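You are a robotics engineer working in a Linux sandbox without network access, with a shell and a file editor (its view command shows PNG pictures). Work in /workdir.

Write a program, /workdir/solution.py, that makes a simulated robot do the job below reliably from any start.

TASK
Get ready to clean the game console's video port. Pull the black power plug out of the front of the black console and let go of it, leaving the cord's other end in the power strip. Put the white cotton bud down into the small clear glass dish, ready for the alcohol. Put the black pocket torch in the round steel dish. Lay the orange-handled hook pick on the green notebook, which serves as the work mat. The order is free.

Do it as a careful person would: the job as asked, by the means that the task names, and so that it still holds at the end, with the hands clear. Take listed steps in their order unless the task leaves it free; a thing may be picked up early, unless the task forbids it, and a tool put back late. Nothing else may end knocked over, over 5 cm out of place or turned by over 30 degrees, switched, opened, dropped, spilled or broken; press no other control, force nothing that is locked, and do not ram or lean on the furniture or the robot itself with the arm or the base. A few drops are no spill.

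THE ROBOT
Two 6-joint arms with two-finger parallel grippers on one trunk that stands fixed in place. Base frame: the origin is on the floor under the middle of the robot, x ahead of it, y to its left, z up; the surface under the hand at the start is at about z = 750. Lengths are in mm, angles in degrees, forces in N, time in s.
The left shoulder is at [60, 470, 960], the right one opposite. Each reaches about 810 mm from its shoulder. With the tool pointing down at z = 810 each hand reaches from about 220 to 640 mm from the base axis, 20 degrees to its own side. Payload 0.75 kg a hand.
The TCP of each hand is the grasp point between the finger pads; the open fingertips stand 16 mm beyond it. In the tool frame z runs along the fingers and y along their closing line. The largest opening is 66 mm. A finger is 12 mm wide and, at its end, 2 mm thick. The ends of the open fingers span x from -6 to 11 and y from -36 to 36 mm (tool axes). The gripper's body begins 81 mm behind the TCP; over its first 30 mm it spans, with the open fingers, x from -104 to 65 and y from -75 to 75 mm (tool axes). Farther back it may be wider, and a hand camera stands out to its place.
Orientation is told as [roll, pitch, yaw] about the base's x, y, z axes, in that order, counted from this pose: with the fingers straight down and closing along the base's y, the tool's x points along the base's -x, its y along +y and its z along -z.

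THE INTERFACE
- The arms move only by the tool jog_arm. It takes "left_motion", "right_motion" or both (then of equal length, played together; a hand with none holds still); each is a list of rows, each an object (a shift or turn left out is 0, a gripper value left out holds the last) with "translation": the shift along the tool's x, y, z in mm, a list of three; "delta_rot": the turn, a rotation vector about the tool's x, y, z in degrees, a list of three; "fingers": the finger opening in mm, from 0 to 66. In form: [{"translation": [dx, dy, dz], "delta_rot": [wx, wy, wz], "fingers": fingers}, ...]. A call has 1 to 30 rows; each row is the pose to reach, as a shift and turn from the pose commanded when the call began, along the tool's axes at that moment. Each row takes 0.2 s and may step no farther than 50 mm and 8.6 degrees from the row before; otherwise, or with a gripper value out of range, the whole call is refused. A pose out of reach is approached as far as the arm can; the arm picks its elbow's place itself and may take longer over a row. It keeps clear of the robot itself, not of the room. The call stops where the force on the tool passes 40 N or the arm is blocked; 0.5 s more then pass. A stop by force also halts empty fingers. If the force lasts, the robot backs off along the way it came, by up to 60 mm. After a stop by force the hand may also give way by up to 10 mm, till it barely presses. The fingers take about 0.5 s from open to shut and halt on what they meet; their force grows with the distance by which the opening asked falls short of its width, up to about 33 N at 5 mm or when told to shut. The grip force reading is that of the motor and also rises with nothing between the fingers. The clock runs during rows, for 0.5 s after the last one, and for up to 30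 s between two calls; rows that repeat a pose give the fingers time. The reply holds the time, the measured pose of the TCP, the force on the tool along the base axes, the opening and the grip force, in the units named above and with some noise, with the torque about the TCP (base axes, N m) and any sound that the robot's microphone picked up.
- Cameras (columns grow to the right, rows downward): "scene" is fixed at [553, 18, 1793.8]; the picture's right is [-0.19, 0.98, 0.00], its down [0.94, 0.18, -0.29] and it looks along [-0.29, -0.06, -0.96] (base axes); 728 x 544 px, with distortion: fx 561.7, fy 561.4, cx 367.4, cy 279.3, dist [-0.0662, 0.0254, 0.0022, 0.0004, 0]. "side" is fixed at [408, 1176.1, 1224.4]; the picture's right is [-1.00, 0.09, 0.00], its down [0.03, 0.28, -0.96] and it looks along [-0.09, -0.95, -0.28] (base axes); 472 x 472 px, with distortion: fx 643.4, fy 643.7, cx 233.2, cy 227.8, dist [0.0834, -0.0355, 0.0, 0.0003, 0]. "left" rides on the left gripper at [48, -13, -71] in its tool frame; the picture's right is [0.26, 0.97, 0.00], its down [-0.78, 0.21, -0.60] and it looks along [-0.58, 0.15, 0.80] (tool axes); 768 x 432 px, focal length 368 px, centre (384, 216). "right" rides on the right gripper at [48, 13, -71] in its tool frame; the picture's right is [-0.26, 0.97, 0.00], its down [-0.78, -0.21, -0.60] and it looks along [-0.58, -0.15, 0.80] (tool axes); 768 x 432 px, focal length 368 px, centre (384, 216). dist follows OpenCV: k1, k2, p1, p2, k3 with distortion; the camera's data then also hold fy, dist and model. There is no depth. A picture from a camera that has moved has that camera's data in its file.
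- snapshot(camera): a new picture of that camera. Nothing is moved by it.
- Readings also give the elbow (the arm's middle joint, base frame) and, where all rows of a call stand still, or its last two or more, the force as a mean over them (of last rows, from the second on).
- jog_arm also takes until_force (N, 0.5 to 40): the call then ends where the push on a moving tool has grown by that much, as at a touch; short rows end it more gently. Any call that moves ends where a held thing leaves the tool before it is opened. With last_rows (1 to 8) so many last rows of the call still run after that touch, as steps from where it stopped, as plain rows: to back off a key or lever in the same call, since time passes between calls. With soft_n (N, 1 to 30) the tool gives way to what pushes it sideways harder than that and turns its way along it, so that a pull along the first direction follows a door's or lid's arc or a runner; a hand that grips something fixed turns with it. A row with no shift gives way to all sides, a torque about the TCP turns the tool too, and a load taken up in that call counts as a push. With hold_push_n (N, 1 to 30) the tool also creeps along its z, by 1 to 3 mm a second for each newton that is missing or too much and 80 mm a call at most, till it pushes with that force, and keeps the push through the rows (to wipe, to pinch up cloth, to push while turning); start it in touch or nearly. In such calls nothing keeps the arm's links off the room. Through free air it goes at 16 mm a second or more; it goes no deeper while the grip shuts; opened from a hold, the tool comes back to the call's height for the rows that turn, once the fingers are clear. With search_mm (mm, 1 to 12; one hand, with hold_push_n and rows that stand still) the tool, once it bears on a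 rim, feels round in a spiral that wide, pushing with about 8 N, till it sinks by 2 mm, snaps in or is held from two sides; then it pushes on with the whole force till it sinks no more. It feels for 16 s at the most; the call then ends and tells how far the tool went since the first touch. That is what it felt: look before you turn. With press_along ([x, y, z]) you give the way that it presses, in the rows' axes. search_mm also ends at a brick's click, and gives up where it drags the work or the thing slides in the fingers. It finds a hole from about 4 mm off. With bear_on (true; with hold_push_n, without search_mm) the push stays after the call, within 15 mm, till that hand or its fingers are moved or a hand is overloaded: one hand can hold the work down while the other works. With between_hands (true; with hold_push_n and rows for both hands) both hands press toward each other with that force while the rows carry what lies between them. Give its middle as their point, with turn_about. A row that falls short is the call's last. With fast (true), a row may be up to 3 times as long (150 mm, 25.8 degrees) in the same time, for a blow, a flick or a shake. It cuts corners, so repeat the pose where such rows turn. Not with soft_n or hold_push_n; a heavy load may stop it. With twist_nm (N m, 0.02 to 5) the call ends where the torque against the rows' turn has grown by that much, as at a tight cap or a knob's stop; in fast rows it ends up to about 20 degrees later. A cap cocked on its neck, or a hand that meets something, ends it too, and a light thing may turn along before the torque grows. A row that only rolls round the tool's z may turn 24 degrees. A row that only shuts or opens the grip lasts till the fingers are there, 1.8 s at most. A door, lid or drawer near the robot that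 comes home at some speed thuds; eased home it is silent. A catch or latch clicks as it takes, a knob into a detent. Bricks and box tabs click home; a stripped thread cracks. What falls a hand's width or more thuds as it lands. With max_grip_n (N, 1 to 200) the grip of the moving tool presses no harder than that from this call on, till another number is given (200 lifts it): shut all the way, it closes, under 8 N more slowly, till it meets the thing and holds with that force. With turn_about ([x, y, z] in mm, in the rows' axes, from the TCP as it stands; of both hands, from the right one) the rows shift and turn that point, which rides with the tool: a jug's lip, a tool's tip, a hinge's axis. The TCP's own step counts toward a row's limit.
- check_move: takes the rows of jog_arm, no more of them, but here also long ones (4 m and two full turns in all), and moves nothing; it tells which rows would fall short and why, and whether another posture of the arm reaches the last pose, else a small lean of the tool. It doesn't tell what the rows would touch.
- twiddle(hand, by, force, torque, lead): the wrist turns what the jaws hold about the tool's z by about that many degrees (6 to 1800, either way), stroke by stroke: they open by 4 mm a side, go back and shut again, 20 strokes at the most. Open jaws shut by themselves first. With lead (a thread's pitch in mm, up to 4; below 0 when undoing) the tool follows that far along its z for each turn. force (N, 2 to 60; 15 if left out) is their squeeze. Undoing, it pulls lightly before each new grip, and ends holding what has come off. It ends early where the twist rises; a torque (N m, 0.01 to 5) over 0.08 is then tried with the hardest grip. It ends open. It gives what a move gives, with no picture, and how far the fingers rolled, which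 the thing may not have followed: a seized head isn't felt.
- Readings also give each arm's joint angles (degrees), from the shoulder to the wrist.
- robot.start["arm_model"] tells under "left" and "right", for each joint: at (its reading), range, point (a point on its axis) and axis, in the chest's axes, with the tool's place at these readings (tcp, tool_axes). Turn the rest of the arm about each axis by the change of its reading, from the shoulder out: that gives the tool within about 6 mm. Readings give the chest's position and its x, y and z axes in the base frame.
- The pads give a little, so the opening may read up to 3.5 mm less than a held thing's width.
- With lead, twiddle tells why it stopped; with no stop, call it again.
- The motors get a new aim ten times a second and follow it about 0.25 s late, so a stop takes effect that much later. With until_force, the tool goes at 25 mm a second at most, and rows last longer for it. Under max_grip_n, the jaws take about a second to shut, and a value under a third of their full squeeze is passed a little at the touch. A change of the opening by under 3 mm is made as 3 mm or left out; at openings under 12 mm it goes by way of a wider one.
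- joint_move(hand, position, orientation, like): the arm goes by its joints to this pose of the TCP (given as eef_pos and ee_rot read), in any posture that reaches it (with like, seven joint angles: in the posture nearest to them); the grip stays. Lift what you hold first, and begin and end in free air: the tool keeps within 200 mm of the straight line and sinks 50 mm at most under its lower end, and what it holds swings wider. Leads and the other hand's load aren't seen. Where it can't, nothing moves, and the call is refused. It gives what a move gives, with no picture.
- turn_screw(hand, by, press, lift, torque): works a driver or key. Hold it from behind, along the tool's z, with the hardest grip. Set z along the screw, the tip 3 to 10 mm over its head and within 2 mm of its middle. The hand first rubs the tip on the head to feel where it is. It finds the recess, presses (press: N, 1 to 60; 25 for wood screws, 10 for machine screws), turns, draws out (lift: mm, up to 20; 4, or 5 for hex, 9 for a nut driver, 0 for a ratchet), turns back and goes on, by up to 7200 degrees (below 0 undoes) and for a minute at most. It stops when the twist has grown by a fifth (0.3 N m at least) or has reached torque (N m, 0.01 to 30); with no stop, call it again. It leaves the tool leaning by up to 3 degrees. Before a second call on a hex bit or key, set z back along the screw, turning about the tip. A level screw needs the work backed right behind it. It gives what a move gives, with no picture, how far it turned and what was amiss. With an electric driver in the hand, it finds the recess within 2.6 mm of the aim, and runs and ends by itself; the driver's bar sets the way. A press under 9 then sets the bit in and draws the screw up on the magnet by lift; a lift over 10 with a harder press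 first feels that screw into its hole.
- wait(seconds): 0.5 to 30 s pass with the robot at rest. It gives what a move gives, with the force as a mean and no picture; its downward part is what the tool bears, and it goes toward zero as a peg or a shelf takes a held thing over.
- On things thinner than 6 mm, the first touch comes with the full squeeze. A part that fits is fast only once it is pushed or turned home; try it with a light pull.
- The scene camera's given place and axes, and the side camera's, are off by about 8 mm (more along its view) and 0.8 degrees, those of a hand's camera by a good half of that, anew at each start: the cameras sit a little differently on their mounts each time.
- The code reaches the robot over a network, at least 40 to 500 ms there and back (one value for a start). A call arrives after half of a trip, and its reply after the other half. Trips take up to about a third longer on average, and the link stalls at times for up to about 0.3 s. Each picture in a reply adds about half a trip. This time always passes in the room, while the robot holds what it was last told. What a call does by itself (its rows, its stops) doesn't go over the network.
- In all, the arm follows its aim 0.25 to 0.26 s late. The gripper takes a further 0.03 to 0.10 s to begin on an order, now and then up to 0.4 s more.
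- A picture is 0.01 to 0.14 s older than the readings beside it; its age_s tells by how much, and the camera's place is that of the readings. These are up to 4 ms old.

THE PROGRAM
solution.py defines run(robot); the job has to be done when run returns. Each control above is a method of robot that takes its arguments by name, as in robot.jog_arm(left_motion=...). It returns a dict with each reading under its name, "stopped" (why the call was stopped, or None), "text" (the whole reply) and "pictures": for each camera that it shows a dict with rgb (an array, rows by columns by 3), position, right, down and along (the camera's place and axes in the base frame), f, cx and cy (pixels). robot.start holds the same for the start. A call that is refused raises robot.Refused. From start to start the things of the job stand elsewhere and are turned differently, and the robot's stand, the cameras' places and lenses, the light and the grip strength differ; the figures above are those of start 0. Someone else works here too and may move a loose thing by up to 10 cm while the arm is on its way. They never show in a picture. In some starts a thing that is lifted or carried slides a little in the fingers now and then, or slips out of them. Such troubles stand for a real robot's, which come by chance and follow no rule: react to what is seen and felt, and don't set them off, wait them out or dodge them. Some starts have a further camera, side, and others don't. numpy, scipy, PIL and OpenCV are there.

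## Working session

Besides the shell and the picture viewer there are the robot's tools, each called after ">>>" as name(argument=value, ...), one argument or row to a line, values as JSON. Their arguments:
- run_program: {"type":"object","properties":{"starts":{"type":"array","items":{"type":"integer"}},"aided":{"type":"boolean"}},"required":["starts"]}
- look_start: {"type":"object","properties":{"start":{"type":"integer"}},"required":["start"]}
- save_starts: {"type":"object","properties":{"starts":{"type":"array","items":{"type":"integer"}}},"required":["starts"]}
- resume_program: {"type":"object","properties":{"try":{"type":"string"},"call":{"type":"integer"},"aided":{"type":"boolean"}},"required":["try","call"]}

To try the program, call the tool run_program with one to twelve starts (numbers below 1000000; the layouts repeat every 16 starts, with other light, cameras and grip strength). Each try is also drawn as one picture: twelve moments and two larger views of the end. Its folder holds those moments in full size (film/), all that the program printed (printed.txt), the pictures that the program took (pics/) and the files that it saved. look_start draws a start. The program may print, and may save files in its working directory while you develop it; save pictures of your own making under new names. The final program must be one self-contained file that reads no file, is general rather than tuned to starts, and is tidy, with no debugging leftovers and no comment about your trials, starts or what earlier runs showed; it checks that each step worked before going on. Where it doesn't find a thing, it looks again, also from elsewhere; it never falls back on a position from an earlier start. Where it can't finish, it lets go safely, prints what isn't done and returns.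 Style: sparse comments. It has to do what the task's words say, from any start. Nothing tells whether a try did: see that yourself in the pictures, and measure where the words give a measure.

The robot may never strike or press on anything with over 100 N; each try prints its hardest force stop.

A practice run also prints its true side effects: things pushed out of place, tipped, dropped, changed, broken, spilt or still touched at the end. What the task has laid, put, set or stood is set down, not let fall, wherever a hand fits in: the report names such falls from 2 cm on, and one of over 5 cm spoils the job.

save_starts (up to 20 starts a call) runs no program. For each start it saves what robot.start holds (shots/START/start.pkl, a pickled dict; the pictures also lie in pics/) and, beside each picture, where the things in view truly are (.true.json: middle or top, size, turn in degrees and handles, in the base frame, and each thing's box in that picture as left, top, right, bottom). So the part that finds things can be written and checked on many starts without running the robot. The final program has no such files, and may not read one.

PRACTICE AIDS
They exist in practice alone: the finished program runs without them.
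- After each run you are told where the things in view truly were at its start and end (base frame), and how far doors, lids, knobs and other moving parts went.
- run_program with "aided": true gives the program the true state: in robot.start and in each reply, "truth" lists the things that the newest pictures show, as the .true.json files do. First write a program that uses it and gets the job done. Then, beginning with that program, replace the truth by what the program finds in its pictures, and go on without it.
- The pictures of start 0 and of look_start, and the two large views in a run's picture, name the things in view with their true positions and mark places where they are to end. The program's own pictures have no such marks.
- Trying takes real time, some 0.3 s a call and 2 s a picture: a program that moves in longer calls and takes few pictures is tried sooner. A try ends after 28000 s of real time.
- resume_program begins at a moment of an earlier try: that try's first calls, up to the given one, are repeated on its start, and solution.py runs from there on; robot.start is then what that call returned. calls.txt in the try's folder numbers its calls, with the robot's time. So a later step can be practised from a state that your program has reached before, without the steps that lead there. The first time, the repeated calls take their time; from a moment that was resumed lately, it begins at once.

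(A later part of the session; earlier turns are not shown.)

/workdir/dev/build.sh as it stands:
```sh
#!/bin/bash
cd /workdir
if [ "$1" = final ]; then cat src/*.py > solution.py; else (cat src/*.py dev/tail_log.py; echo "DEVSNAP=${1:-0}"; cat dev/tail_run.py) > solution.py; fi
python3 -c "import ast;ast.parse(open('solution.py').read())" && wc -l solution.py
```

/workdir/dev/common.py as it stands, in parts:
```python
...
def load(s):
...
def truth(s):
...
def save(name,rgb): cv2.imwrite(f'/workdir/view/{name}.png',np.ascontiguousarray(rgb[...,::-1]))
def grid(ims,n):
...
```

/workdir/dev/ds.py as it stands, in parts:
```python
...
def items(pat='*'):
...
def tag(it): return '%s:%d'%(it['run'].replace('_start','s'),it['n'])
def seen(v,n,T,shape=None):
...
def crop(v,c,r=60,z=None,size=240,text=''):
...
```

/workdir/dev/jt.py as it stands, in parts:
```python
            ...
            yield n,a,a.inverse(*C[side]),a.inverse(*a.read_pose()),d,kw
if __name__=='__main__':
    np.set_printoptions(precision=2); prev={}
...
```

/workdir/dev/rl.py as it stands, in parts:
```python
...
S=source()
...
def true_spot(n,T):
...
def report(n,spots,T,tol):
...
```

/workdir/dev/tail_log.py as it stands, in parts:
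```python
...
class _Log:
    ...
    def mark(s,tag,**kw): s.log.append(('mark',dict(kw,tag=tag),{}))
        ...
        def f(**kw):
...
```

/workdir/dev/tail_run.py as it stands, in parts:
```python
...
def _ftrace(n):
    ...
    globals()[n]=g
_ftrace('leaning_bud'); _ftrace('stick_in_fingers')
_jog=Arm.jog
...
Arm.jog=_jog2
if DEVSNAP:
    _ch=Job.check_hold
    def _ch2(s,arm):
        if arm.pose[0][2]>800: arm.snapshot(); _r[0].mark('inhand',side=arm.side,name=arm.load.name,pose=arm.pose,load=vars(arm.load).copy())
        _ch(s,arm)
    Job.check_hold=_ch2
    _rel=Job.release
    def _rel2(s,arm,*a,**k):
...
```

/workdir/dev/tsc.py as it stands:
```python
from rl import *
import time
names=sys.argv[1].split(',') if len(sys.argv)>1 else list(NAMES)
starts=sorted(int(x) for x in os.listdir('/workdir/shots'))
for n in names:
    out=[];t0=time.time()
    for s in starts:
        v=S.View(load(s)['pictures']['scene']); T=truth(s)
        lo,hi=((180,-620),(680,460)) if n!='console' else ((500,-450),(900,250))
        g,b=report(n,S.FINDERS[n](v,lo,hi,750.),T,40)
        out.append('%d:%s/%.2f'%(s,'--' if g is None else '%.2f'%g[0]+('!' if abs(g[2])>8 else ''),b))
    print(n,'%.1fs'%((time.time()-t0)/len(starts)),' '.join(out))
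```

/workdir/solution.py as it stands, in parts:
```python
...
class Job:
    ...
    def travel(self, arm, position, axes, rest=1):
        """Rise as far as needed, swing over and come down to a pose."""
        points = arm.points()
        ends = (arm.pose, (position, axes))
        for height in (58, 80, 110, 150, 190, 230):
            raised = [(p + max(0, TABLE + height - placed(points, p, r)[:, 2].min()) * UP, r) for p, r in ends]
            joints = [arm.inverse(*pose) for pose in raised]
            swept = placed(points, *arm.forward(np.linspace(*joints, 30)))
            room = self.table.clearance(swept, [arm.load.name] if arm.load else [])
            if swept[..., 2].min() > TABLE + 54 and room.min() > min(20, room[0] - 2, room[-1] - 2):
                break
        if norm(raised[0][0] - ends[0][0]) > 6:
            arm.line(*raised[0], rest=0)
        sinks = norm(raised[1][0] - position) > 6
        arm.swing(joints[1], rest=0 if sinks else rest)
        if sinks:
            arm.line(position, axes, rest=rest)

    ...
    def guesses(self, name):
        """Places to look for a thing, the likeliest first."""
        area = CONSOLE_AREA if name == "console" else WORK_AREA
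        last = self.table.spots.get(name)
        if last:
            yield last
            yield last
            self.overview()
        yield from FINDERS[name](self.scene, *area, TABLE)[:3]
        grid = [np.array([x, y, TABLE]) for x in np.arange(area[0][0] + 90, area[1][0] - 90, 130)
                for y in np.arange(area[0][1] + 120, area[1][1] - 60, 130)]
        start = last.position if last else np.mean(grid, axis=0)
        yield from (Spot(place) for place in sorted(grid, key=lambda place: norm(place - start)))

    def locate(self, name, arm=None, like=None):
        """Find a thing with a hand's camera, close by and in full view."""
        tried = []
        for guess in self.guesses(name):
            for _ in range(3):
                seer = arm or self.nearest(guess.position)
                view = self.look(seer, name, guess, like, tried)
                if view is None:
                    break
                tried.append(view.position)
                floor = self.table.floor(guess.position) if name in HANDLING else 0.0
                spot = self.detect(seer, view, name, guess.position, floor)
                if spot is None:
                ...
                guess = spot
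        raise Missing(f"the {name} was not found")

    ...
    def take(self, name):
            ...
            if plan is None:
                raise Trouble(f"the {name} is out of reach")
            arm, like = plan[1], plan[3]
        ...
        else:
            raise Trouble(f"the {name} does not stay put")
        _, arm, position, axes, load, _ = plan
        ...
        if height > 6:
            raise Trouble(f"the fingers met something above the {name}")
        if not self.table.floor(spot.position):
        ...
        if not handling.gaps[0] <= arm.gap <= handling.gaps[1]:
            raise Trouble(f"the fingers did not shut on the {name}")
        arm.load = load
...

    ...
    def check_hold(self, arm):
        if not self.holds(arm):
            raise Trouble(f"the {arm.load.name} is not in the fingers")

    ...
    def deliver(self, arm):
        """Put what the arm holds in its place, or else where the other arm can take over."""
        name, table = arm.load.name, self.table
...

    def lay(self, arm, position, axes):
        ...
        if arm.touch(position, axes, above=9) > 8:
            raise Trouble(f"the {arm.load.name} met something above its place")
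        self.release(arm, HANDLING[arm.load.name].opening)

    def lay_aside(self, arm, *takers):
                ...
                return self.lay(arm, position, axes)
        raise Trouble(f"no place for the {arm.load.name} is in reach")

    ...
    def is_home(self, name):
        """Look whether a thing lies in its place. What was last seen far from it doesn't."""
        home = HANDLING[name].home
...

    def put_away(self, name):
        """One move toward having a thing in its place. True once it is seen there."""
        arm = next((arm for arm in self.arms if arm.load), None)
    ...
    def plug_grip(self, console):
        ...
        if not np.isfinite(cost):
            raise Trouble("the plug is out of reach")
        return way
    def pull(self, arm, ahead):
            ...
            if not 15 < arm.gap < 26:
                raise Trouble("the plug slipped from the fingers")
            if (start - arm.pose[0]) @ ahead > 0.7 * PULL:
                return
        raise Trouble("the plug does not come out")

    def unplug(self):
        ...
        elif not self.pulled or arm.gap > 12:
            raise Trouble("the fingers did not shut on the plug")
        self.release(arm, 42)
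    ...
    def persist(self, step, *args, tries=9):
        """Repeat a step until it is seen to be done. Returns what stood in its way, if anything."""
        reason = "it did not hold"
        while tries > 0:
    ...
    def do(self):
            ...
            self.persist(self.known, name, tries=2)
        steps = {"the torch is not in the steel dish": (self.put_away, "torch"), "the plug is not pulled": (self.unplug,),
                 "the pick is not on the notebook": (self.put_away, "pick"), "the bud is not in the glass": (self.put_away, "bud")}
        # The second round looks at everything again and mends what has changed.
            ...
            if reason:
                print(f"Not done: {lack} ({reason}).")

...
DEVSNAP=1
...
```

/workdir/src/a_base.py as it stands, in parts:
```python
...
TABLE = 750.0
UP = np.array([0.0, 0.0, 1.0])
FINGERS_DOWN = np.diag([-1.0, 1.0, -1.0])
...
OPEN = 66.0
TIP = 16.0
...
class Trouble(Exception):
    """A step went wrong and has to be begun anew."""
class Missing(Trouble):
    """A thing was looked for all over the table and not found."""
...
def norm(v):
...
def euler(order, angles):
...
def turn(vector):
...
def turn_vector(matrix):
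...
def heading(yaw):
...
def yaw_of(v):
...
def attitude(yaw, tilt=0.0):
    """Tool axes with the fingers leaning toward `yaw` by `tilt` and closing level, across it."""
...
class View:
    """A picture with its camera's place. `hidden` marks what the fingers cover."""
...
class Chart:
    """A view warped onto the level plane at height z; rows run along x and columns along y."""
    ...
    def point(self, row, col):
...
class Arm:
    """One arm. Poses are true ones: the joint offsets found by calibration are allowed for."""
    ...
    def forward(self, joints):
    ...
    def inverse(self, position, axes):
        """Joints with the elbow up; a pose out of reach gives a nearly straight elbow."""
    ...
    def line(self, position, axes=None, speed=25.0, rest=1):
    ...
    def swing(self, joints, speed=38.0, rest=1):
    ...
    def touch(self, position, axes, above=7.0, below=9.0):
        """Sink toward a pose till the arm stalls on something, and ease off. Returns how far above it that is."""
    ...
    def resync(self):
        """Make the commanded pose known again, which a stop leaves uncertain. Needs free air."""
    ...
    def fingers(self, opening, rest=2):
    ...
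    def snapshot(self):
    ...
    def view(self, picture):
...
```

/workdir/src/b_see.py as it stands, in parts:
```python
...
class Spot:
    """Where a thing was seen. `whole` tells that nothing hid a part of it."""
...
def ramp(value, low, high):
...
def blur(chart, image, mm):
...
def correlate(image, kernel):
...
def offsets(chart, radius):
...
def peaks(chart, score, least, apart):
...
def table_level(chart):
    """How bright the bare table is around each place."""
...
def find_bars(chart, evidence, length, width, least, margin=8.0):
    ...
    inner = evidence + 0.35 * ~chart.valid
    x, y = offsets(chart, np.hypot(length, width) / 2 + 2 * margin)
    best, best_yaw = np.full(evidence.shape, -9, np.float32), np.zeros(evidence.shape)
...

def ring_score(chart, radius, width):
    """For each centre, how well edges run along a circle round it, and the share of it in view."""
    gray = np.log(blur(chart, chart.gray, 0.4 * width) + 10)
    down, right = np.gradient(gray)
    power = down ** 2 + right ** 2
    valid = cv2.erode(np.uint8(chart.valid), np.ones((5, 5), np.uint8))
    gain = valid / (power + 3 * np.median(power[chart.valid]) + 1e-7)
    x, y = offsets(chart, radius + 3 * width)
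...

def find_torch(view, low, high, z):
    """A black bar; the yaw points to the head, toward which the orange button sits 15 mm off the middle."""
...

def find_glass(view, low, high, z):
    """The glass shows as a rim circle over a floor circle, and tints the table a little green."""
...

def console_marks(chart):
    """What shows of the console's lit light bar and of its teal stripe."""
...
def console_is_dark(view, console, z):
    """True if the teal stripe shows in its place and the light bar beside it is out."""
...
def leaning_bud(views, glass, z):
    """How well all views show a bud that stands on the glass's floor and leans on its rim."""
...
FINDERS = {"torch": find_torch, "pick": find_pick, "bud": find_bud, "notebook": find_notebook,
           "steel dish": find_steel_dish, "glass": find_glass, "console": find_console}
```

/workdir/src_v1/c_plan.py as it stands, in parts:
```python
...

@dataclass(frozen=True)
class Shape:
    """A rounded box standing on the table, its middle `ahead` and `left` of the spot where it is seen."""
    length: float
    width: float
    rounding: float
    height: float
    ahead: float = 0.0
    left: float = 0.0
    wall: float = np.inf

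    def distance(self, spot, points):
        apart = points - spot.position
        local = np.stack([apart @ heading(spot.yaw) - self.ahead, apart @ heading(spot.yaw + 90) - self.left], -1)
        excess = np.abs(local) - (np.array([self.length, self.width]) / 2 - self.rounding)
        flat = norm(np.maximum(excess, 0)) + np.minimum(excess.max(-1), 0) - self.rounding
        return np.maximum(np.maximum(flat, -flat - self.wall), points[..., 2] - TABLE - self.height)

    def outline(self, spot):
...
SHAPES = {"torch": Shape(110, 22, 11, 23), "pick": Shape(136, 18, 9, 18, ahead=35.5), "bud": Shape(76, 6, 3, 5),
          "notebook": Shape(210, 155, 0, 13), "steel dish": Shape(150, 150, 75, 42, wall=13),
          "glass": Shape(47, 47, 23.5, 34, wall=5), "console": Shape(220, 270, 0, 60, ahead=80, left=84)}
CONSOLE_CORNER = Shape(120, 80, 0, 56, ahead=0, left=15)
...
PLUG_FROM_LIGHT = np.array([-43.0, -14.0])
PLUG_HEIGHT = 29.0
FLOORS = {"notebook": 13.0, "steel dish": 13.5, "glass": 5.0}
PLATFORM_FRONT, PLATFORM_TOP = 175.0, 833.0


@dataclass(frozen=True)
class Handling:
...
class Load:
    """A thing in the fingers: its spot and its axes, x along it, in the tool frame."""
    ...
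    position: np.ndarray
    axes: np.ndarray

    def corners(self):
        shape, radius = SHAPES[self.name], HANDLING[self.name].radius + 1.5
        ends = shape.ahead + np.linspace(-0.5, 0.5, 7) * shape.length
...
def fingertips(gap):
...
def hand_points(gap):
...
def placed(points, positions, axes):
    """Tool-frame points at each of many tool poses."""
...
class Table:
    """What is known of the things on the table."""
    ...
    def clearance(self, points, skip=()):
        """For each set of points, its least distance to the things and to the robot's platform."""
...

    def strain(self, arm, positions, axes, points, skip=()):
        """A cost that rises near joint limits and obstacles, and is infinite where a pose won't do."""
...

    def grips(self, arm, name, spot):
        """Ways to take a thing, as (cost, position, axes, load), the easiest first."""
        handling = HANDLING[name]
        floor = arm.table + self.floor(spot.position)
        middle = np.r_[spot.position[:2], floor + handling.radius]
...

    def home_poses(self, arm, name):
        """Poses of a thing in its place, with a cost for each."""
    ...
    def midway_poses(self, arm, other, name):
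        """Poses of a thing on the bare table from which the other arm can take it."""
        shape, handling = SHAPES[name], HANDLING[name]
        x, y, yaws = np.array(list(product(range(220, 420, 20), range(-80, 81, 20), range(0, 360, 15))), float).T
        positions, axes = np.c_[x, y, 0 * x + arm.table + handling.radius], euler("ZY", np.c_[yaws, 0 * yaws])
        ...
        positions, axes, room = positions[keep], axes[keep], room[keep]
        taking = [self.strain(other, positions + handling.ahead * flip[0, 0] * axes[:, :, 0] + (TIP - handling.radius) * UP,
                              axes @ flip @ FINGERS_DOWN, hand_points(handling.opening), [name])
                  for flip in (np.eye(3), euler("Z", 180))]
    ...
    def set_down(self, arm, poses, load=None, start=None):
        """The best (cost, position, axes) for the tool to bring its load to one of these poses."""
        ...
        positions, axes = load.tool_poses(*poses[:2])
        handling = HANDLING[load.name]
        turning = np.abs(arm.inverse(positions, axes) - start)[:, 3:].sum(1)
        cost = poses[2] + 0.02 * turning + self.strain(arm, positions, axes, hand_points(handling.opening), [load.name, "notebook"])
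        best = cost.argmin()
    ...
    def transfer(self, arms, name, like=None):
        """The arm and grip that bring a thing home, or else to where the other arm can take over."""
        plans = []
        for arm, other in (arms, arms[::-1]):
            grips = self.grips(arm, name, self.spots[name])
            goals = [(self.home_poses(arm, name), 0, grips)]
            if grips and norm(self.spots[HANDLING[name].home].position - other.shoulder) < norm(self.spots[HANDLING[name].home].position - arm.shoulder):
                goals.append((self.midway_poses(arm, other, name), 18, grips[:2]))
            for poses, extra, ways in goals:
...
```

```bash
cd /workdir; python3 - <<'E'
def sub(f,a,b):
    s=open(f).read(); assert s.count(a)==1,(f,a,s.count(a)); open(f,'w').write(s.replace(a,b))
def cut(f,a,b,new=''):
    s=open(f).read(); i=s.index(a); j=s.index(b,i); open(f,'w').write(s[:i]+new+s[j:])
B='src/b_see.py'
sub(B,'def ring_score(chart, radius, width):','def ring_score(chart, radius, width, weight=1.0):')
sub(B,'gain = valid / (power','gain = weight * valid / (power')
cut(B,'def find_glass(','def console_marks(','''def plain_ground(chart):
    """Where nothing dark or coloured lies."""
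    return ramp(chart.gray / table_level(chart), 0.55, 0.75) * ramp(np.ptp(chart.rgb, axis=2) / (chart.gray + 10), 0.45, 0.3)


def find_glass(view, low, high, z):
    """The glass shows as a faint rim circle over a floor circle, and tints the table a little green."""
    coarse = view.position[2] - z > 600
    step, width = (1.0, 1.6) if coarse else (0.6, 0.9)
    rim, floor = (Chart(view, z + height, low, high, step) for height in (33.5, 4))
    if min(rim.valid.sum(), floor.valid.sum()) < 200:
        return []
    plain, near = plain_ground(rim), np.ones((9, 9), np.uint8)
    score, share = ring_score(rim, 22.8, width, cv2.erode(plain, near))
    score = score + 0.7 * ring_score(floor, 19.5, 1.3 * width, cv2.erode(plain_ground(floor), near))[0]
    distance = np.hypot(*offsets(rim, 40))
    disc, around = distance < 20, (distance > 30) & (distance < 40)
    tint = np.log((rim.rgb[..., 1] + 10) / (rim.rgb[..., 0] + 10))
    weight = plain * rim.valid
    inside, outside = (correlate(tint * weight, k) / (correlate(weight, k) + 1) for k in (disc, around))
    score += 6 * np.clip(inside - outside, -0.02, 0.025) - correlate((1 - plain) * rim.valid, disc / disc.sum())
    return [Spot(rim.point(*at), 0.0, float(score[at]), bool(share[at] > 0.75)) for at in peaks(rim, score, 0.2, 30)]


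''')
E
cd dev; python3 tds.py glass '*' -v | awk '$3>0.7 || $NF>0.3'; python3 tsc.py glass
```

```text
006s0:53 seen 1.00 fl 0 s0.88 d[0. 0.] yaw0  false 0.33
007s0:53 seen 1.00 fl 0 s0.87 d[ 1. -0.] yaw0  false 0.35
007s0:182 seen 1.00 fl 0 s0.82 d[-1.  0.] yaw0  false 0.22
008s17:55 seen 1.00 fl 0 s0.86 d[-1.  0.] yaw0  false 0.37
008s17:251 seen 1.00 fl 0 s0.90 d[0. 0.] yaw0  false 0.26
008s17:270 seen 1.00 fl 0 s0.80 d[0. 1.] yaw0  false 0.26
008s17:273 seen 1.00 fl 0 s0.75 d[-0.  0.] yaw0  false 0.24
008s17:276 seen 1.00 fl 0 s0.72 d[-0.  1.] yaw0  false 0.22
008s17:278 seen 1.00 fl 0 s0.76 d[ 1. -1.] yaw0  false 0.32
008s17:341 seen 1.00 fl 0 s0.80 d[-0.  0.] yaw0  false 0.26
008s17:343 seen 1.00 fl 0 s0.79 d[0. 0.] yaw0  false 0.22
008s17:346 seen 1.00 fl 0 s0.71 d[0. 1.] yaw0  false 0.25
008s17:348 seen 1.00 fl 0 s0.78 d[ 1. -1.] yaw0  false 0.28
008s18:58 seen 0.00 fl 0 None false 0.59
008s18:305 seen 0.00 fl 0 None false 0.32
008s18:328 seen 0.06 fl 0 None false 0.37
008s18:334 seen 1.00 fl 0 None false 0.41
008s18:353 seen 0.00 fl 0 None false 0.33
008s18:359 seen 0.00 fl 0 None false 0.38
008s18:362 seen 0.00 fl 0 None false 0.33
008s18:364 seen 0.00 fl 0 None false 0.31
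008s18:408 seen 0.23 fl 0 None false 0.41
008s18:426 seen 0.08 fl 0 None false 0.40
008s18:428 seen 0.29 fl 0 None false 0.43
008s18:431 seen 0.00 fl 0 None false 0.38
008s18:433 seen 0.00 fl 0 None false 0.37
008s18:491 seen 1.00 fl 0 None false 0.41
008s18:510 seen 0.00 fl 0 None false 0.32
008s18:513 seen 0.00 fl 0 None false 0.31
008s18:515 seen 0.00 fl 0 None false 0.38
008s18:520 seen 0.00 fl 0 None false 0.34
008s18:523 seen 0.00 fl 0 None false 0.41
008s18:542 seen 0.00 fl 0 None false 0.37
008s18:545 seen 0.12 fl 0 None false 0.40
008s18:548 seen 0.00 fl 0 None false 0.45
008s18:616 seen 0.10 fl 0 None false 0.37
008s18:618 seen 0.04 fl 0 None false 0.37
008s18:621 seen 0.00 fl 0 None false 0.40
008s18:649 seen 0.00 fl 0 None false 0.43
008s18:651 seen 0.00 fl 0 None false 0.31
008s18:655 seen 0.00 fl 0 None false 0.41
008s18:662 seen 0.12 fl 0 None false 0.37
008s18:680 seen 0.00 fl 0 None false 0.37
008s18:684 seen 0.48 fl 0 None false 0.35
008s19:52 seen 1.00 fl 0 s0.98 d[-2. -0.] yaw0  false 0.23
008s19:280 seen 1.00 fl 0 s0.90 d[-0.  2.] yaw0  false 0.35
008s19:296 seen 1.00 fl 0 s0.72 d[0. 0.] yaw0  false 0.21
008s19:298 seen 1.00 fl 0 s0.69 d[0. 0.] yaw0  false 0.00
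008s19:301 seen 1.00 fl 0 s0.77 d[-1. -0.] yaw0  false 0.25
008s19:399 seen 1.00 fl 0 s0.70 d[0. 0.] yaw0  false 0.22
008s19:401 seen 1.00 fl 0 s0.71 d[ 0. -0.] yaw0  false 0.22
008s19:404 seen 1.00 fl 0 s0.61 d[ 1. -3.] yaw0  false 0.30
008s21:52 seen 1.00 fl 0 s0.58 d[-0. -1.] yaw0  false 0.35
008s21:425 seen 1.00 fl 0 s0.80 d[-2. -2.] yaw0  false 0.00
008s21:443 seen 1.00 fl 0 s0.60 d[-0.  1.] yaw0  false 0.25
008s21:445 seen 1.00 fl 0 s0.63 d[1. 1.] yaw0  false 0.28
008s21:449 seen 1.00 fl 0 s0.61 d[ 1. -1.] yaw0  false 0.42
008s21:643 seen 1.00 fl 0 s0.64 d[0. 2.] yaw0  false 0.22
008s21:645 seen 1.00 fl 0 s0.51 d[-2.  1.] yaw0  false 0.30
008s21:649 seen 1.00 fl 0 s0.56 d[ 2. -1.] yaw0  false 0.40
glass 65 flagged 9 scores [0.51, 0.57, 0.75] false max 0.59
glass 0.4s 0:0.83/0.77 1:--/0.71 2:0.96/0.79 3:0.92/0.78 4:0.64/0.64 5:0.85/0.57 6:0.94/0.79 7:0.72/0.59 8:0.69/0.36 9:0.84/0.90 10:0.80/0.70 11:1.01/0.69 12:0.99/0.68 13:0.63/0.79 14:0.83/0.44 15:0.84/0.72 17:0.84/0.47 18:0.77/0.73 19:0.90/0.69 20:0.90/0.48 21:0.79/0.69 22:0.49/0.35 23:0.69/0.76 24:0.70/0.41 25:0.74/0.81 26:0.97/0.62 27:0.75/0.60 28:1.08/0.73 29:0.65/0.60 30:1.12/0.55 31:0.83/0.70 32:0.88/0.61 33:0.53/0.84 34:1.00/0.80 35:0.94/0.60 36:0.81/0.61
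```

```bash
cd /workdir/dev; python3 - <<'E'
from ds import *
ims=[]
for it in items():
    if tag(it) in('008s18:58','008s18:548','008s21:52','008s21:645','008s21:449','008s19:404'):
        v=view(it); s=S.find_glass(v,it['guess']-175,it['guess']+175,it['table'])[0]
        ims.append(crop(v,s.position,50,size=200,text=tag(it)+' %.2f'%s.score))
for s in (0,1,2,9,13,23,25,33,34,6,3):
    v=S.View(load(s)['pictures']['scene']); c,_=true_spot('glass',truth(s))
    sp=S.find_glass(v,(180,-620),(680,460),750.); f=[x for x in sp if np.linalg.norm((x.position-c)[:2])>40][0]
    ims.append(crop(v,c,50,z=783,size=200,text='%d true'%s)); ims.append(crop(v,f.position,50,size=200,text='%.2f %d,%d'%(f.score,*f.position[:2])))
save('m',grid(ims,7))
E
```

```text
(no output)
```

View /workdir/view/m.png

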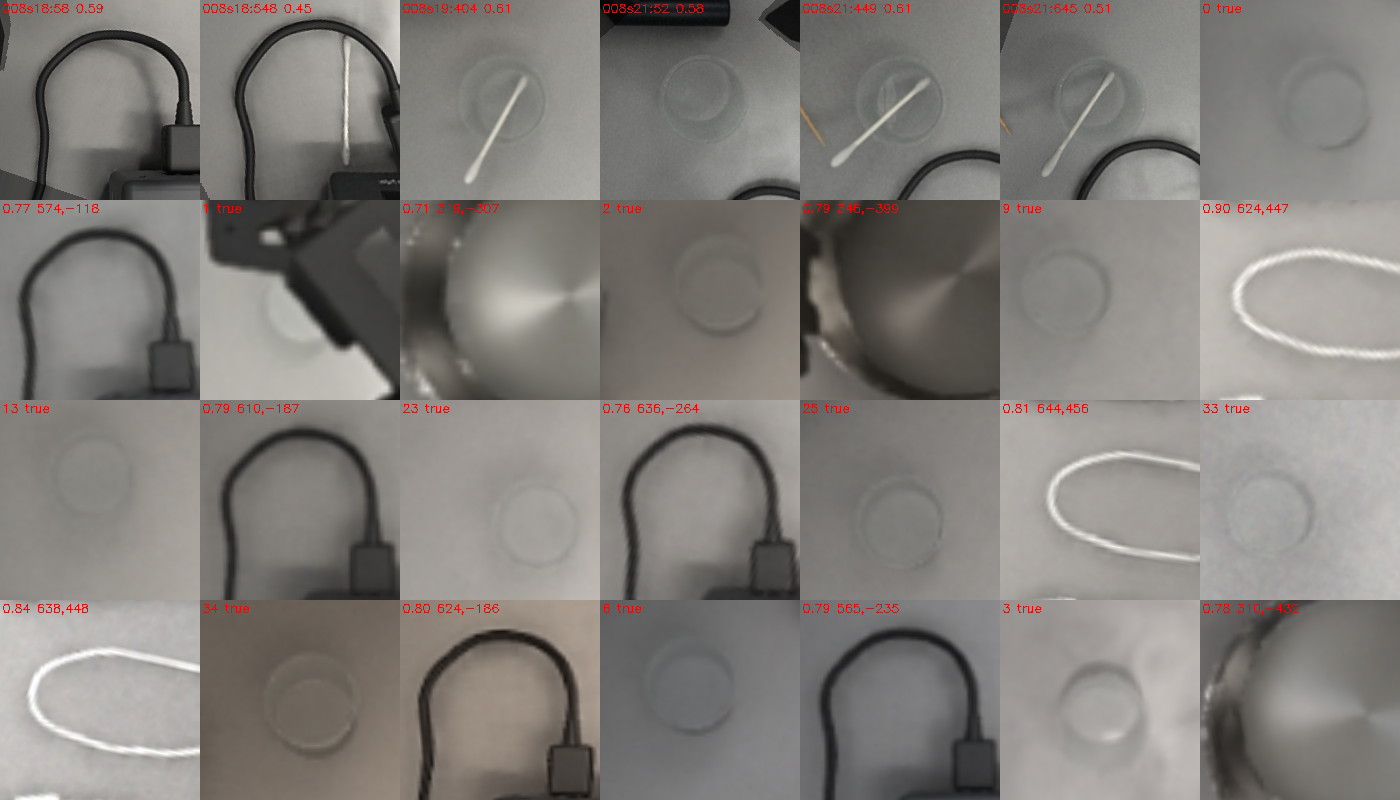

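```bash
cd /workdir; cat > dev/tglass.py <<'E'
from ds import *
import itertools
its=[it for it in items() if it['side']!='scene' and it['name']=='glass']
vs=[view(it) for it in its]
sc=[(S.View(load(s)['pictures']['scene']),truth(s)) for s in sorted(int(x) for x in os.listdir('/workdir/shots'))]
def ev():
    tr=[];fa=[]
    for it,v in zip(its,vs):
        g,b=report('glass',S.find_glass(v,it['guess']-120,it['guess']+120,it['table']),it['T'],20); fa.append(b)
        if seen(v,'glass',it['T'])>0.9 and np.linalg.norm((it['guess']-true_spot('glass',it['T'])[0])[:2])<90: tr.append(g[0] if g else 0)
    r=[report('glass',S.find_glass(v,(180,-600),(620,420),750.),T,35) for v,T in sc]
    return 'hand true %s false %s | scene first %d found %d of %d'%(np.percentile(tr,[0,10,50]).round(2).tolist(),np.percentile(fa,[50,90,100]).round(2).tolist(),sum(bool(g) and g[0]>b for g,b in r),sum(bool(g) for g,b in r),len(r))
if __name__=='__main__': print(ev())
E
cd dev; python3 - <<'E'
from tglass import *
src=open('/workdir/src/b_see.py').read(); f=src[src.index('def ring_score'):src.index('def find_torch')]
print(ev())
for hp,cap,noise in ((2,None,3),(1.3,None,3),(3,None,3),(2,None,1.5),(2,30,3),(2,100,3)):
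    g=f.replace('np.gradient(gray)','np.gradient(gray-blur(chart,gray,%f*width))'%hp).replace('3 * np.median','%f * np.median'%noise)
    if cap: g=g.replace('    x, y = off','    gain=gain/(1+cv2.dilate(power,np.ones((5,5)))/(%f*3*np.median(power[chart.valid])))\n    x, y = off'%cap)
    exec(g,S.__dict__); print(hp,cap,noise,ev())
E
```

```text
hand true [0.52, 0.61, 0.77] false [0.3, 0.4, 0.58] | scene first 29 found 35 of 36
2 None 3 hand true [0.42, 0.54, 0.7] false [0.2, 0.27, 0.45] | scene first 35 found 35 of 36
1.3 None 3 hand true [0.37, 0.48, 0.65] false [0.0, 0.26, 0.41] | scene first 35 found 35 of 36
3 None 3 hand true [0.45, 0.56, 0.72] false [0.27, 0.36, 0.47] | scene first 34 found 35 of 36
2 None 1.5 hand true [0.49, 0.6, 0.74] false [0.23, 0.3, 0.47] | scene first 35 found 35 of 36
2 30 3 hand true [0.32, 0.33, 0.45] false [0.0, 0.0, 0.31] | scene first 35 found 35 of 36
2 100 3 hand true [0.42, 0.47, 0.56] false [0.0, 0.13, 0.37] | scene first 35 found 35 of 36
```

```bash
cd /workdir; python3 - <<'E'
def sub(f,a,b):
    s=open(f).read(); assert s.count(a)==1,(f,a,s.count(a)); open(f,'w').write(s.replace(a,b))
def cut(f,a,b,new=''):
    s=open(f).read(); i=s.index(a); j=s.index(b,i); open(f,'w').write(s[:i]+new+s[j:])
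A,B,C,D=['src/%s.py'%n for n in('a_base','b_see','c_plan','d_job')]
sub(B,'np.gradient(gray)','np.gradient(gray - blur(chart, gray, 2 * width))')
sub(B,'power + 3 * np.median','power + 1.5 * np.median')
sub(B,'how well edges run along','how well sharp edges run along')

cut(C,'@dataclass(frozen=True)\nclass Handling','@dataclass\nclass Load','''@dataclass(frozen=True)
class Handling:
    """The choices in taking a loose thing, the best first: finger opening, place along it, tilt and sideways lean."""
    home: str
    radius: float
    gaps: tuple
    openings: tuple
    places: tuple
    tilts: tuple
    leans: tuple


HANDLING = {"torch": Handling("steel dish", 9.5, (13, 19.5), (40, 30), (-4, -20, -36, 38), (0, 10, 20), (0, 6, 12, 18)),
            "pick": Handling("notebook", 8.5, (11, 18.5), (36, 28), (0, -18), (0, 10, 20, 30), (0, 6, 12, 18)),
            "bud": Handling("glass", 2.5, (0.3, 5), (20, 14), (13, 19), (0, 6, 12), (0, 4, 8))}


''')
sub(C,'''    axes: np.ndarray

    def corners''','''    axes: np.ndarray
    opening: float = OPEN

    def corners''')
cut(C,'    def grips(','    def home_poses(','''    def neighbours(self, name, within):
        outline = SHAPES[name].outline(self.spots[name])
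        return [other for other, spot in self.spots.items() if other != name and SHAPES[other].distance(spot, outline).min() < within]

    def grips(self, arm, name):
        """The easiest ways to take a thing from either end, as (cost, position, axes, load)."""
        handling, spot = HANDLING[name], self.spots[name]
        floor = arm.table + self.floor(spot.position)
        middle = np.r_[spot.position[:2], floor + handling.radius]
        skip = [name] + ["notebook"] * (self.floor(spot.position) == FLOORS["notebook"])
        tilts, leans = (sorted({*angles, *np.negative(angles)}) for angles in (handling.tilts, handling.leans))
        tilt, lean, index = np.array(list(product(tilts, leans, range(len(handling.places))))).T
        found = []
        for yaw in (spot.yaw, spot.yaw + 180):
            own_axes = euler("Z", yaw if name == "bud" else spot.yaw)
            axes = turn(lean[:, None] * heading(yaw)) @ euler("ZY", np.c_[0 * tilt + yaw, -tilt]) @ FINGERS_DOWN
            points = middle + np.take(handling.places, index)[:, None] * own_axes[:, 0]
            ways = []
            for rank, opening in enumerate(handling.openings):
                lowest = (axes[:, 2] @ fingertips(0.8 * opening).T).min(1)
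                positions = points + axes[:, :, 2] * ((floor - middle[2] - lowest) / axes[:, 2, 2])[:, None]
                costs = 6 * np.abs(tilt) / max(tilts) + 9 * np.abs(lean) / max(leans) + 2.5 * (index + rank)
                costs = costs + self.strain(arm, positions, axes, hand_points(opening), skip)
                ways += [(cost, position, frame, Load(name, frame.T @ (middle - position), frame.T @ own_axes, opening))
                         for cost, position, frame in zip(costs, positions, axes) if np.isfinite(cost)]
            found += sorted(ways, key=lambda way: way[0])[:24]
        return sorted(found, key=lambda way: way[0])

''')
sub(C,'''        shape, handling = SHAPES[name], HANDLING[name]
        x, y, yaws''','''        handling = HANDLING[name]
        x, y, yaws''')
sub(C,'''        taking = [self.strain(other, positions + handling.ahead * flip[0, 0] * axes[:, :, 0] + (TIP - handling.radius) * UP,
                              axes @ flip @ FINGERS_DOWN, hand_points(handling.opening), [name])''','''        taking = [self.strain(other, positions + handling.places[0] * flip[0, 0] * axes[:, :, 0] + (TIP - handling.radius) * UP,
                              axes @ flip @ FINGERS_DOWN, hand_points(handling.openings[0]), [name])''')
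sub(C,'''        handling = HANDLING[load.name]
        turning''','''        turning''')
sub(C,'hand_points(handling.opening), [load.name, "notebook"])','hand_points(load.opening), [load.name, "notebook"])')
sub(C,'''            grips = self.grips(arm, name, self.spots[name])
            goals = [(self.home_poses(arm, name), 0, grips)]
            if grips and norm(self.spots[HANDLING[name].home].position - other.shoulder) < norm(self.spots[HANDLING[name].home].position - arm.shoulder):
''','''            grips = self.grips(arm, name)
            goals = [(self.home_poses(arm, name), 0, grips)]
            if grips and norm(home - other.shoulder) < norm(home - arm.shoulder):
''')
sub(C,'''        plans = []
''','''        plans, home = [], self.spots[HANDLING[name].home].position
''')
sub(C,'''    def strain(self''','''    def has_room(self, name, spot):
        """False for a place where a thing can't be, so that what was seen there is something else."""
        low, high = AREAS.get(name, WORK_AREA)
        solids = ["console"] * (name != "console") + ["steel dish", "notebook"] * (name == "glass")
        inside = (replace(SHAPES[n], wall=np.inf).distance(self.spots[n], np.r_[spot.position[:2], 0]) for n in solids if n in self.spots)
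        return bool(np.all((low < spot.position[:2]) & (spot.position[:2] < high))) and min(inside, default=1) > 0

    def strain(self''')
sub(C,'PLATFORM_FRONT, PLATFORM_TOP = 175.0, 833.0\n','''PLATFORM_FRONT, PLATFORM_TOP = 175.0, 833.0
WORK_AREA = (178, -600), (660, 450)
AREAS = {"console": ((500, -450), (850, 250))}
''')
E
cat > src/d_job.py <<'E'


# ---------------------------------------------------------------- the job

# Poses as (x, y toward the arm's own side, z, yaw inward, tilt).
PARKED = (330, 540, 1020, 0, 0)
CALIBRATION = ((300, 330, 1000, 0, 0), (390, 190, 1000, 0, 0), (260, 130, 980, -28, 0), (340, 370, 950, 35, 0),
               (440, 200, 990, 15, -15), (340, 150, 900, -10, 14), (300, 60, 930, -45, 0), (400, 300, 900, 20, 0))
VIEW_DISTANCE = {"torch": 220, "pick": 220, "bud": 190, "notebook": 380, "steel dish": 290, "glass": 190, "console": 290}
SURE = {"torch": 0.6, "pick": 0.6, "bud": 0.7, "notebook": 0.6, "steel dish": 0.5, "glass": 0.55, "console": 0.45}
GLASS_AND_BUD = Shape(80, 80, 40, 45)
PLUG_GAPS = 15.0, 26.0
PULL = 36.0


class Job:
    def __init__(self, robot):
        self.robot = robot
        readings = dict(robot.start)
        self.arms = tuple(Arm(robot, side, readings) for side in ("left", "right"))
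        self.table = Table()
        self.scene = View(robot.start["pictures"]["scene"])
        self.doubted = set()
        self.tugged = self.plug_free = False

    def other(self, arm):
        return self.arms[arm is self.arms[0]]

    def nearest(self, position):
        return min(self.arms, key=lambda arm: norm(position - arm.shoulder))

    # ------------------------------------------------------------ moving

    def posture(self, arm, pose):
        x, y, z, yaw, tilt = pose
        return np.array([x, arm.sign * y, z], float), attitude(-arm.sign * yaw, tilt)

    def travel(self, arm, position, axes, rest=1):
        """Rise as far as needed, swing over and come down to a pose."""
        points = arm.points()
        ends = (arm.pose, (position, axes))
        for height in (58, 70, 85, 110, 150, 190, 230):
            raised = [(p + max(0, TABLE + height - placed(points, p, r)[:, 2].min()) * UP, r) for p, r in ends]
            joints = [arm.inverse(*pose) for pose in raised]
            swept = placed(points, *arm.forward(np.linspace(*joints, 30)))
            room = self.table.clearance(swept, [arm.load.name] if arm.load else [])
            if swept[..., 2].min() > TABLE + 54 and room.min() > min(16, room[0] - 2, room[-1] - 2):
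                break
        if norm(raised[0][0] - ends[0][0]) > 6:
            arm.line(*raised[0], rest=0)
        sinks = norm(raised[1][0] - position) > 6
        arm.swing(joints[1], rest=0 if sinks else rest)
        if sinks:
            arm.line(position, axes, rest=rest)

    def park(self, arm):
        position, axes = self.posture(arm, PARKED)
        if norm(arm.pose[0] - position) > 40:
            self.travel(arm, position, axes)

    def go(self, arm, position, axes, rest=1):
        self.park(self.other(arm))
        self.travel(arm, position, axes, rest)

    def calibrate(self, arm):
        pictures = []
        for shift in ((0, 0, 0, 0, 0), (25, -35, 15, -12, 0)):
            for pose in CALIBRATION:
                arm.swing(arm.inverse(*self.posture(arm, np.add(pose, shift))), rest=4)
                pictures.append(arm.snapshot())
            if arm.calibrate(pictures):
                break
        self.park(arm)
        return True

    # ------------------------------------------------------------ looking

    def overview(self):
        for arm in self.arms:
            self.park(arm)
        self.scene = View(self.robot.snapshot(camera="scene")["pictures"]["scene"])
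        return True

    def stays(self, name, spot, within=16.0):
        """True if a thing is seen where it was seen before."""
        last = self.table.spots.get(name)
        return last is not None and norm((spot.position - last.position)[:2]) < within

    def detect(self, arm, view, name, near):
        floor = self.table.floor(near) if name in HANDLING else 0.0
        spots = [spot for spot in FINDERS[name](view, near - 175, near + 175, arm.table + floor) if self.table.has_room(name, spot)]
        return next((spot for spot in spots if spot.score >= SURE[name] - 0.12 * self.stays(name, spot)), None)

    def look(self, arm, name, guess, like=None, avoid=(), shape=None):
        """A picture of where a thing is thought to be, if the arm can take one. A load is kept low at first."""
        shape = shape or (CONSOLE_CORNER if name == "console" else SHAPES[name])
        if not arm.load:
            arm.opening = OPEN
        if like is None:
            like = attitude(0 if name == "console" else yaw_of(guess.position - arm.shoulder))
        distance = 165 if arm.load and not avoid else VIEW_DISTANCE[name]
        viewpoint = self.table.viewpoint(arm, shape.outline(guess), distance, like, avoid)
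        if viewpoint is None:
            return None
        self.go(arm, *viewpoint[1:], rest=4)
        return arm.look()

    def guesses(self, name):
        """Places to look for a thing, the likeliest first."""
        low, high = AREAS.get(name, WORK_AREA)
        last = self.table.spots.get(name)
        if last:
            yield from [last] * 3
            self.overview()
        hints = FINDERS[name](self.scene, low, high, TABLE)
        yield from [hint for hint in hints if self.table.has_room(name, hint)][:3]
        grid = [np.array([x, y, TABLE]) for x in np.arange(low[0] + 90, high[0] - 90, 130)
                for y in np.arange(low[1] + 120, high[1] - 60, 130)]
        start = last.position if last else np.mean(grid, axis=0)
        yield from (Spot(place) for place in sorted(grid, key=lambda place: norm(place - start)))

    def locate(self, name, arm=None, like=None):
        """Find a thing with a hand's camera, close by and in full view. What has moved is looked at twice."""
        tried = []
        for guess in self.guesses(name):
            for _ in range(4):
                seer = arm or self.nearest(guess.position)
                view = self.look(seer, name, guess, like, tried)
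                if view is None:
                    break
                tried.append(view.position)
                spot = self.detect(seer, view, name, guess.position)
                if spot is None:
                    break
                if name in self.table.spots:
                    settled = self.stays(name, spot) and (spot.whole or name not in HANDLING)
                else:
                    settled = spot.whole and norm((spot.position - guess.position)[:2]) < 45
                if settled or spot.whole:
                    self.table.spots[name] = spot
                if settled:
                    self.doubted.discard(name)
                    return spot
                guess = spot
        raise Missing(f"the {name} was not found")

    def known(self, name):
        return self.table.spots.get(name) or self.locate(name)

    # ------------------------------------------------------------ loose things

    def choose_grip(self, name):
        """Look at a thing with the arm that suits it best, and plan how that arm takes it."""
        for other in self.table.neighbours(name, 130):
            if other in self.doubted and other != "console":
                self.locate(other)
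        plan = self.table.transfer(self.arms, name)
        for _ in range(4):
            arm, like = (plan[1], plan[3]) if plan else (None, None)
            self.locate(name, arm, like)
            plan = self.table.transfer(self.arms, name, like)
            if plan is None:
                raise Trouble(f"the {name} is out of reach")
            if plan[1] is arm and norm(turn_vector(like.T @ plan[3])) < 45:
                return plan[1:]
        raise Trouble(f"the {name} does not stay put")

    def take(self, name):
        """Pick a thing up, and return the arm that holds it."""
        arm, position, axes, load, _ = self.choose_grip(name)
        arm.opening = load.opening
        self.go(arm, position + 50 * UP, axes)
        height = arm.touch(position, axes)
        if height > 6:
            raise Trouble(f"the fingers met something above the {name}")
        along = load.axes[:, 0]
        load.position = load.position + along * (along @ axes.T @ (position + height * UP - arm.pose[0]))
        arm.fingers(0, rest=5)
        if not load.fits(arm.gap):
            raise Trouble(f"the fingers did not shut on the {name}")
        if not self.table.floor(self.table.spots[name].position):
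            arm.table += height
        arm.load = load
        arm.line(arm.pose[0] + 60 * UP, speed=12)
        self.check_hold(arm)
        return arm

    def holds(self, arm):
        return arm.gap > 0.6 * HANDLING[arm.load.name].gaps[0]

    def check_hold(self, arm):
        if not self.holds(arm):
            raise Trouble(f"the {arm.load.name} is not in the fingers")

    def forget_load(self, arm):
        position, axes = arm.pose
        middle = position + axes @ arm.load.position
        self.table.spots[arm.load.name] = Spot(np.r_[middle[:2], TABLE], yaw_of(axes @ arm.load.axes[:, 0]))
        arm.load = None

    def deliver(self, arm):
        """Put what the arm holds in its place, or else where the other arm can take over."""
        name, table = arm.load.name, self.table
        cost, position, axes = table.set_down(arm, table.home_poses(arm, name))
        if np.isfinite(cost):
            self.locate(HANDLING[name].home, arm, attitude(yaw_of(-axes[:, 0])))
            cost, position, axes = table.set_down(arm, table.home_poses(arm, name))
        if not np.isfinite(cost):
            self.lay_aside(arm, self.other(arm))
        elif name == "bud":
            self.stand_bud(arm, position, axes)
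        else:
            self.lay(arm, position, axes)

    def lay(self, arm, position, axes):
        self.go(arm, position + 50 * UP, axes)
        self.check_hold(arm)
        if arm.touch(position, axes, above=9) > 8:
            raise Trouble(f"the {arm.load.name} met something above its place")
        self.release(arm, arm.load.opening)

    def lay_aside(self, arm, *takers):
        for taker in (*takers, arm):
            cost, position, axes = self.table.set_down(arm, self.table.midway_poses(arm, taker, arm.load.name))
            if np.isfinite(cost):
                return self.lay(arm, position, axes)
        raise Trouble(f"no place for the {arm.load.name} is in reach")

    def stand_bud(self, arm, position, axes):
        inward = heading(yaw_of(-axes[:, 0]))
        self.go(arm, position + 55 * UP + 9 * inward, axes)
        self.check_hold(arm)
        for height, speed in ((42, 8), (32, 6), (14, 6), (5, 4), (0, 4)):
            arm.line(position + height * UP + min(9, 0.3 * height) * inward, axes, speed, rest=2)
        self.release(arm, 16)

    def release(self, arm, opening):
        position, axes = arm.pose
        if arm.load:
            self.forget_load(arm)
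        for gap in np.linspace(arm.gap + 5, max(opening, arm.gap + 12), 3):
            arm.fingers(min(gap, OPEN), rest=1)
        arm.line(position - 30 * axes[:, 2] + 25 * UP, speed=12, rest=0)

    def bud_in_glass(self):
        glass = self.locate("glass")
        arm, views = self.nearest(glass.position), []
        for _ in range(3):
            view = self.look(arm, "glass", glass, None, [v.position for v in views], GLASS_AND_BUD)
            if view is None:
                break
            if any(leaning_bud((view, other), glass.position, arm.table) > 0.6 for other in views):
                return True
            views.append(view)
        return False

    def is_home(self, name):
        """Look whether a thing lies in its place. What was last seen far from it doesn't."""
        home = HANDLING[name].home
        if norm((self.known(name).position - self.known(home).position)[:2]) > SHAPES[home].length / 2 + 20:
            return False
        if name == "bud":
            return self.bud_in_glass()
        place, spot, shape = self.locate(home), self.locate(name), SHAPES[name]
        if name == "torch":
            return norm((spot.position - place.position)[:2]) < 24
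        ends = spot.position + np.outer(shape.ahead + np.array([-0.5, 0.5]) * shape.length, heading(spot.yaw))
        return replace(SHAPES[home], height=200).distance(place, ends).max() < 0

    def put_away(self, name):
        """One move toward having a thing in its place. True once it is seen there."""
        arm = next((arm for arm in self.arms if arm.load), None)
        if arm is None and self.is_home(name):
            return True
        self.deliver(arm or self.take(name))
        return False

    # ------------------------------------------------------------ the plug

    def plug_grip(self, console):
        ahead = heading(console.yaw)
        tilts = np.arange(20, 56, 5)
        axes = np.array([attitude(console.yaw, tilt) for tilt in tilts])
        plug = (console.position + PLUG_FROM_LIGHT @ [ahead, heading(console.yaw + 90)])[:2]
        ways = []
        for arm in self.arms:
            positions = np.r_[plug, arm.table + PLUG_HEIGHT] - 9 * axes[:, :, 2]
            cost = sum(self.table.strain(arm, positions + shift, axes, hand_points(42), ["console"])
                       for shift in (0, -PULL * ahead - 16 * UP))
            ways += zip(cost + 0.1 * np.abs(tilts - 35), [arm] * len(tilts), positions, axes)
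        cost, *way = min(ways, key=lambda way: way[0])
        if not np.isfinite(cost):
            raise Trouble("the plug is out of reach")
        return way

    def pull(self, arm, ahead):
        """Draw the held plug straight back, more briskly if the force limit ends a pull early."""
        start, axes = arm.pose
        for speed in (14, 20, 28, 28, 28):
            try:
                arm.line(start - PULL * ahead + 2 * UP, axes, speed)
            except Trouble:
                arm.fingers(0)
            if arm.gap < PLUG_GAPS[0]:
                raise Trouble("the plug slipped from the fingers")
            if (start - arm.pose[0]) @ ahead > 0.7 * PULL:
                return arm.resync()
        raise Trouble("the plug does not come out")

    def unplug(self):
        """One move toward having the plug out. True once it has come free and the console's light is seen to be off."""
        console = self.known("console")
        arm = self.plug_grip(console)[0]
        view = self.look(arm, "console", console) if self.tugged else None
        dark = view is not None and console_is_dark(view, console, arm.table)
        if dark and self.plug_free:
            return True
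        if not dark:
            console = self.locate("console", arm)
        arm, position, axes = self.plug_grip(console)
        ahead = heading(console.yaw)
        arm.opening = 42.0
        self.go(arm, position - 30 * axes[:, 2] + 35 * UP, axes)
        for back, speed in ((30, 12), (14, 8), (5, 5), (0, 4)):
            arm.line(position - back * axes[:, 2], axes, speed, rest=2)
        arm.fingers(0, rest=5)
        if PLUG_GAPS[0] < arm.gap < PLUG_GAPS[1]:
            self.tugged = True
            self.pull(arm, ahead)
            lowest = (fingertips(arm.gap) @ axes[2]).min()
            arm.touch(np.r_[(position - PULL * ahead)[:2], arm.table - lowest], axes, above=5)
        elif not dark:
            raise Trouble("the fingers did not shut on the plug")
        self.plug_free = True
        self.release(arm, 42)
        return False

    # ------------------------------------------------------------ the whole

    def recover(self):
        """After trouble: find out what the hands hold, let go of anything else, and bring them into free air."""
        self.doubted = set(self.table.spots)
        for arm in self.arms:
            for _ in range(3):
                try:
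                    if arm.load and not self.holds(arm):
                        self.forget_load(arm)
                    low = arm.pose[0][2] < TABLE + 75
                    if low and arm.load:
                        arm.line(np.r_[arm.pose[0][:2], TABLE + 80], speed=12)
                    elif low:
                        self.release(arm, arm.gap)
                    arm.resync()
                    break
                except Trouble:
                    continue

    def persist(self, step, *args, tries=9):
        """Repeat a step until it is seen to be done. Returns what stood in its way, if anything."""
        reason = "it did not hold"
        while tries > 0:
            tries -= 1
            try:
                if step(*args):
                    return None
            except Trouble as trouble:
                reason = str(trouble)
                tries -= 4 * isinstance(trouble, Missing)
                self.recover()
        return reason

    def empty_hands(self):
        for arm in self.arms:
            if arm.load:
                self.lay_aside(arm)
        return True

    def stand_back(self):
        for arm in self.arms:
            self.park(arm)
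        return True

    def do(self):
        for arm in self.arms:
            arm.resync()
        self.persist(self.overview)
        for arm in self.arms:
            self.persist(self.calibrate, arm, tries=3)
        for name in ("console", "notebook", "steel dish", "torch", "glass", "pick", "bud"):
            self.persist(self.known, name, tries=2)
        steps = {"the torch is not in the steel dish": (self.put_away, "torch"), "the plug is not pulled": (self.unplug,),
                 "the pick is not on the notebook": (self.put_away, "pick"), "the bud is not in the glass": (self.put_away, "bud")}
        # The second round looks at everything again and mends what has changed.
        reasons = {}
        for lack, step in [*steps.items()] * 2:
            reasons[lack] = self.persist(*step)
            self.persist(self.empty_hands, tries=3)
        self.persist(self.stand_back, tries=3)
        for lack, reason in reasons.items():
            if reason:
                print(f"Not done: {lack} ({reason}).")


def run(robot):
    Job(robot).do()
E
python3 - <<'E'
def sub(f,a,b):
    s=open(f).read(); assert s.count(a)==1,(f,a,s.count(a)); open(f,'w').write(s.replace(a,b))
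sub('/workdir/src/c_plan.py','''    def corners(self):''','''    def fits(self, gap):
        """True for a finger gap that suits the thing where it is held; the torch is thicker at its head."""
        low, high = HANDLING[self.name].gaps
        return low <= gap <= high + 4 * (self.name == "torch" and self.position @ self.axes[:, 0] < -20)

    def corners(self):''')
f='/workdir/dev/tail_run.py'
sub(f,"_ftrace('stick_in_fingers')","_ftrace('console_is_dark')")
sub(f,"if DEVSNAP:\n","""if DEVSNAP:
    _to=Arm.touch
    def _to2(s,position,axes,*a,**k):
        if s.pose[0][2]>position[2]+35: s.snapshot(); _r[0].mark('looked',side=s.side,name='hover',guess=position,table=s.table,width=s.width,load=s.load and vars(s.load).copy())
        return _to(s,position,axes,*a,**k)
    Arm.touch=_to2
""")
E
cat dev/tplan.py
```

```text
from rl import *
import time
rng=np.random.default_rng(0)
def setup(s):
    f=Fake(); f.start=load(s); rd=dict(f.start); A=[S.Arm(f,x,rd) for x in('left','right')]; T=truth(s); W=S.Table()
    for n in NAMES:
        if NAMES[n] in T: W.spots[n]=S.Spot(*true_spot(n,T))
    return A,W
if __name__=='__main__':
  for s in range(16):
    A,W=setup(s); o=[]; t0=time.time()
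    for n in S.HANDLING:
        p=W.transfer(A,n)
        if p is None: o.append(n+' NONE'); continue
        c,a,pos,ax,ld,relay=p
        o.append('%s %s%s c%.0f off%.0f'%(n,a.side[0],'+relay' if relay else '',c,np.degrees(np.arccos(-ax[2,2]))))
        if relay:
            b=A[1-A.index(a)]; c2,p2,a2=W.set_down(a,ld,W.midway_poses(a,b,n),a.inverse(pos,ax)); q=p2+a2@ld.position
            W.spots[n]=S.Spot(q,S.yaw_of((a2@ld.axes)[:,0])); p=W.transfer(A,n); o.append('(%d,%d)'%tuple(q[:2])+(' NONE' if p is None else ' %s%s c%.0f'%(p[1].side[0],'+relay' if p[5] else '',p[0])))
        del W.spots[n]
    print(s,' | '.join(o),'%.1fs'%(time.time()-t0))
```

```bash
cd /workdir/dev; sed -i 's/W.set_down(a,ld,W.midway_poses(a,b,n),a.inverse(pos,ax))/W.set_down(a,W.midway_poses(a,b,n),ld,a.inverse(pos,ax))/' tplan.py; python3 tplan.py; ./build.sh 1
```

```text
0 torch r c0 off0 | pick l c12 off10 | bud r c6 off0 2.0s
1 torch r c0 off0 | pick l c12 off12 | bud l c7 off0 2.1s
2 torch r c0 off0 | pick r+relay c19 off0 | (300,0) l c2 | bud r c10 off0 2.6s
3 torch r c0 off0 | pick r+relay c22 off0 | (240,-20) l c1 | bud r c5 off0 2.4s
4 torch r c0 off0 | pick l c4 off0 | bud r c11 off0 2.0s
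5 torch r c3 off0 | pick l c16 off31 | bud r c6 off0 1.8s
6 torch r c0 off0 | pick r c5 off10 | bud r c5 off0 0.9s
7 torch r c0 off0 | pick r c14 off20 | bud r c5 off0 1.0s
8 torch r c0 off0 | pick l c16 off16 | bud r c15 off4 2.0s
9 torch r c0 off0 | pick l c1 off0 | bud l c7 off0 1.7s
10 torch r c0 off0 | pick r c15 off30 | bud l+relay c23 off6 | (240,-80) r c7 2.1s
11 torch r c0 off0 | pick r c12 off30 | bud r c10 off0 1.1s
12 torch r c0 off0 | pick l c15 off21 | bud r c8 off0 1.8s
13 torch r c0 off0 | pick l c1 offnan | bud r c5 off0 1.4s
14 torch r c0 off0 | pick l c2 off0 | bud l c8 off0 2.0s
15 torch r c0 off0 | pick l c10 off20 | bud l c12 off6 1.3s
1449 solution.py/workdir/dev/tplan.py:16: RuntimeWarning: invalid value encountered in arccos
  o.append('%s %s%s c%.0f off%.0f'%(n,a.side[0],'+relay' if relay else '',c,np.degrees(np.arccos(-ax[2,2]))))
```

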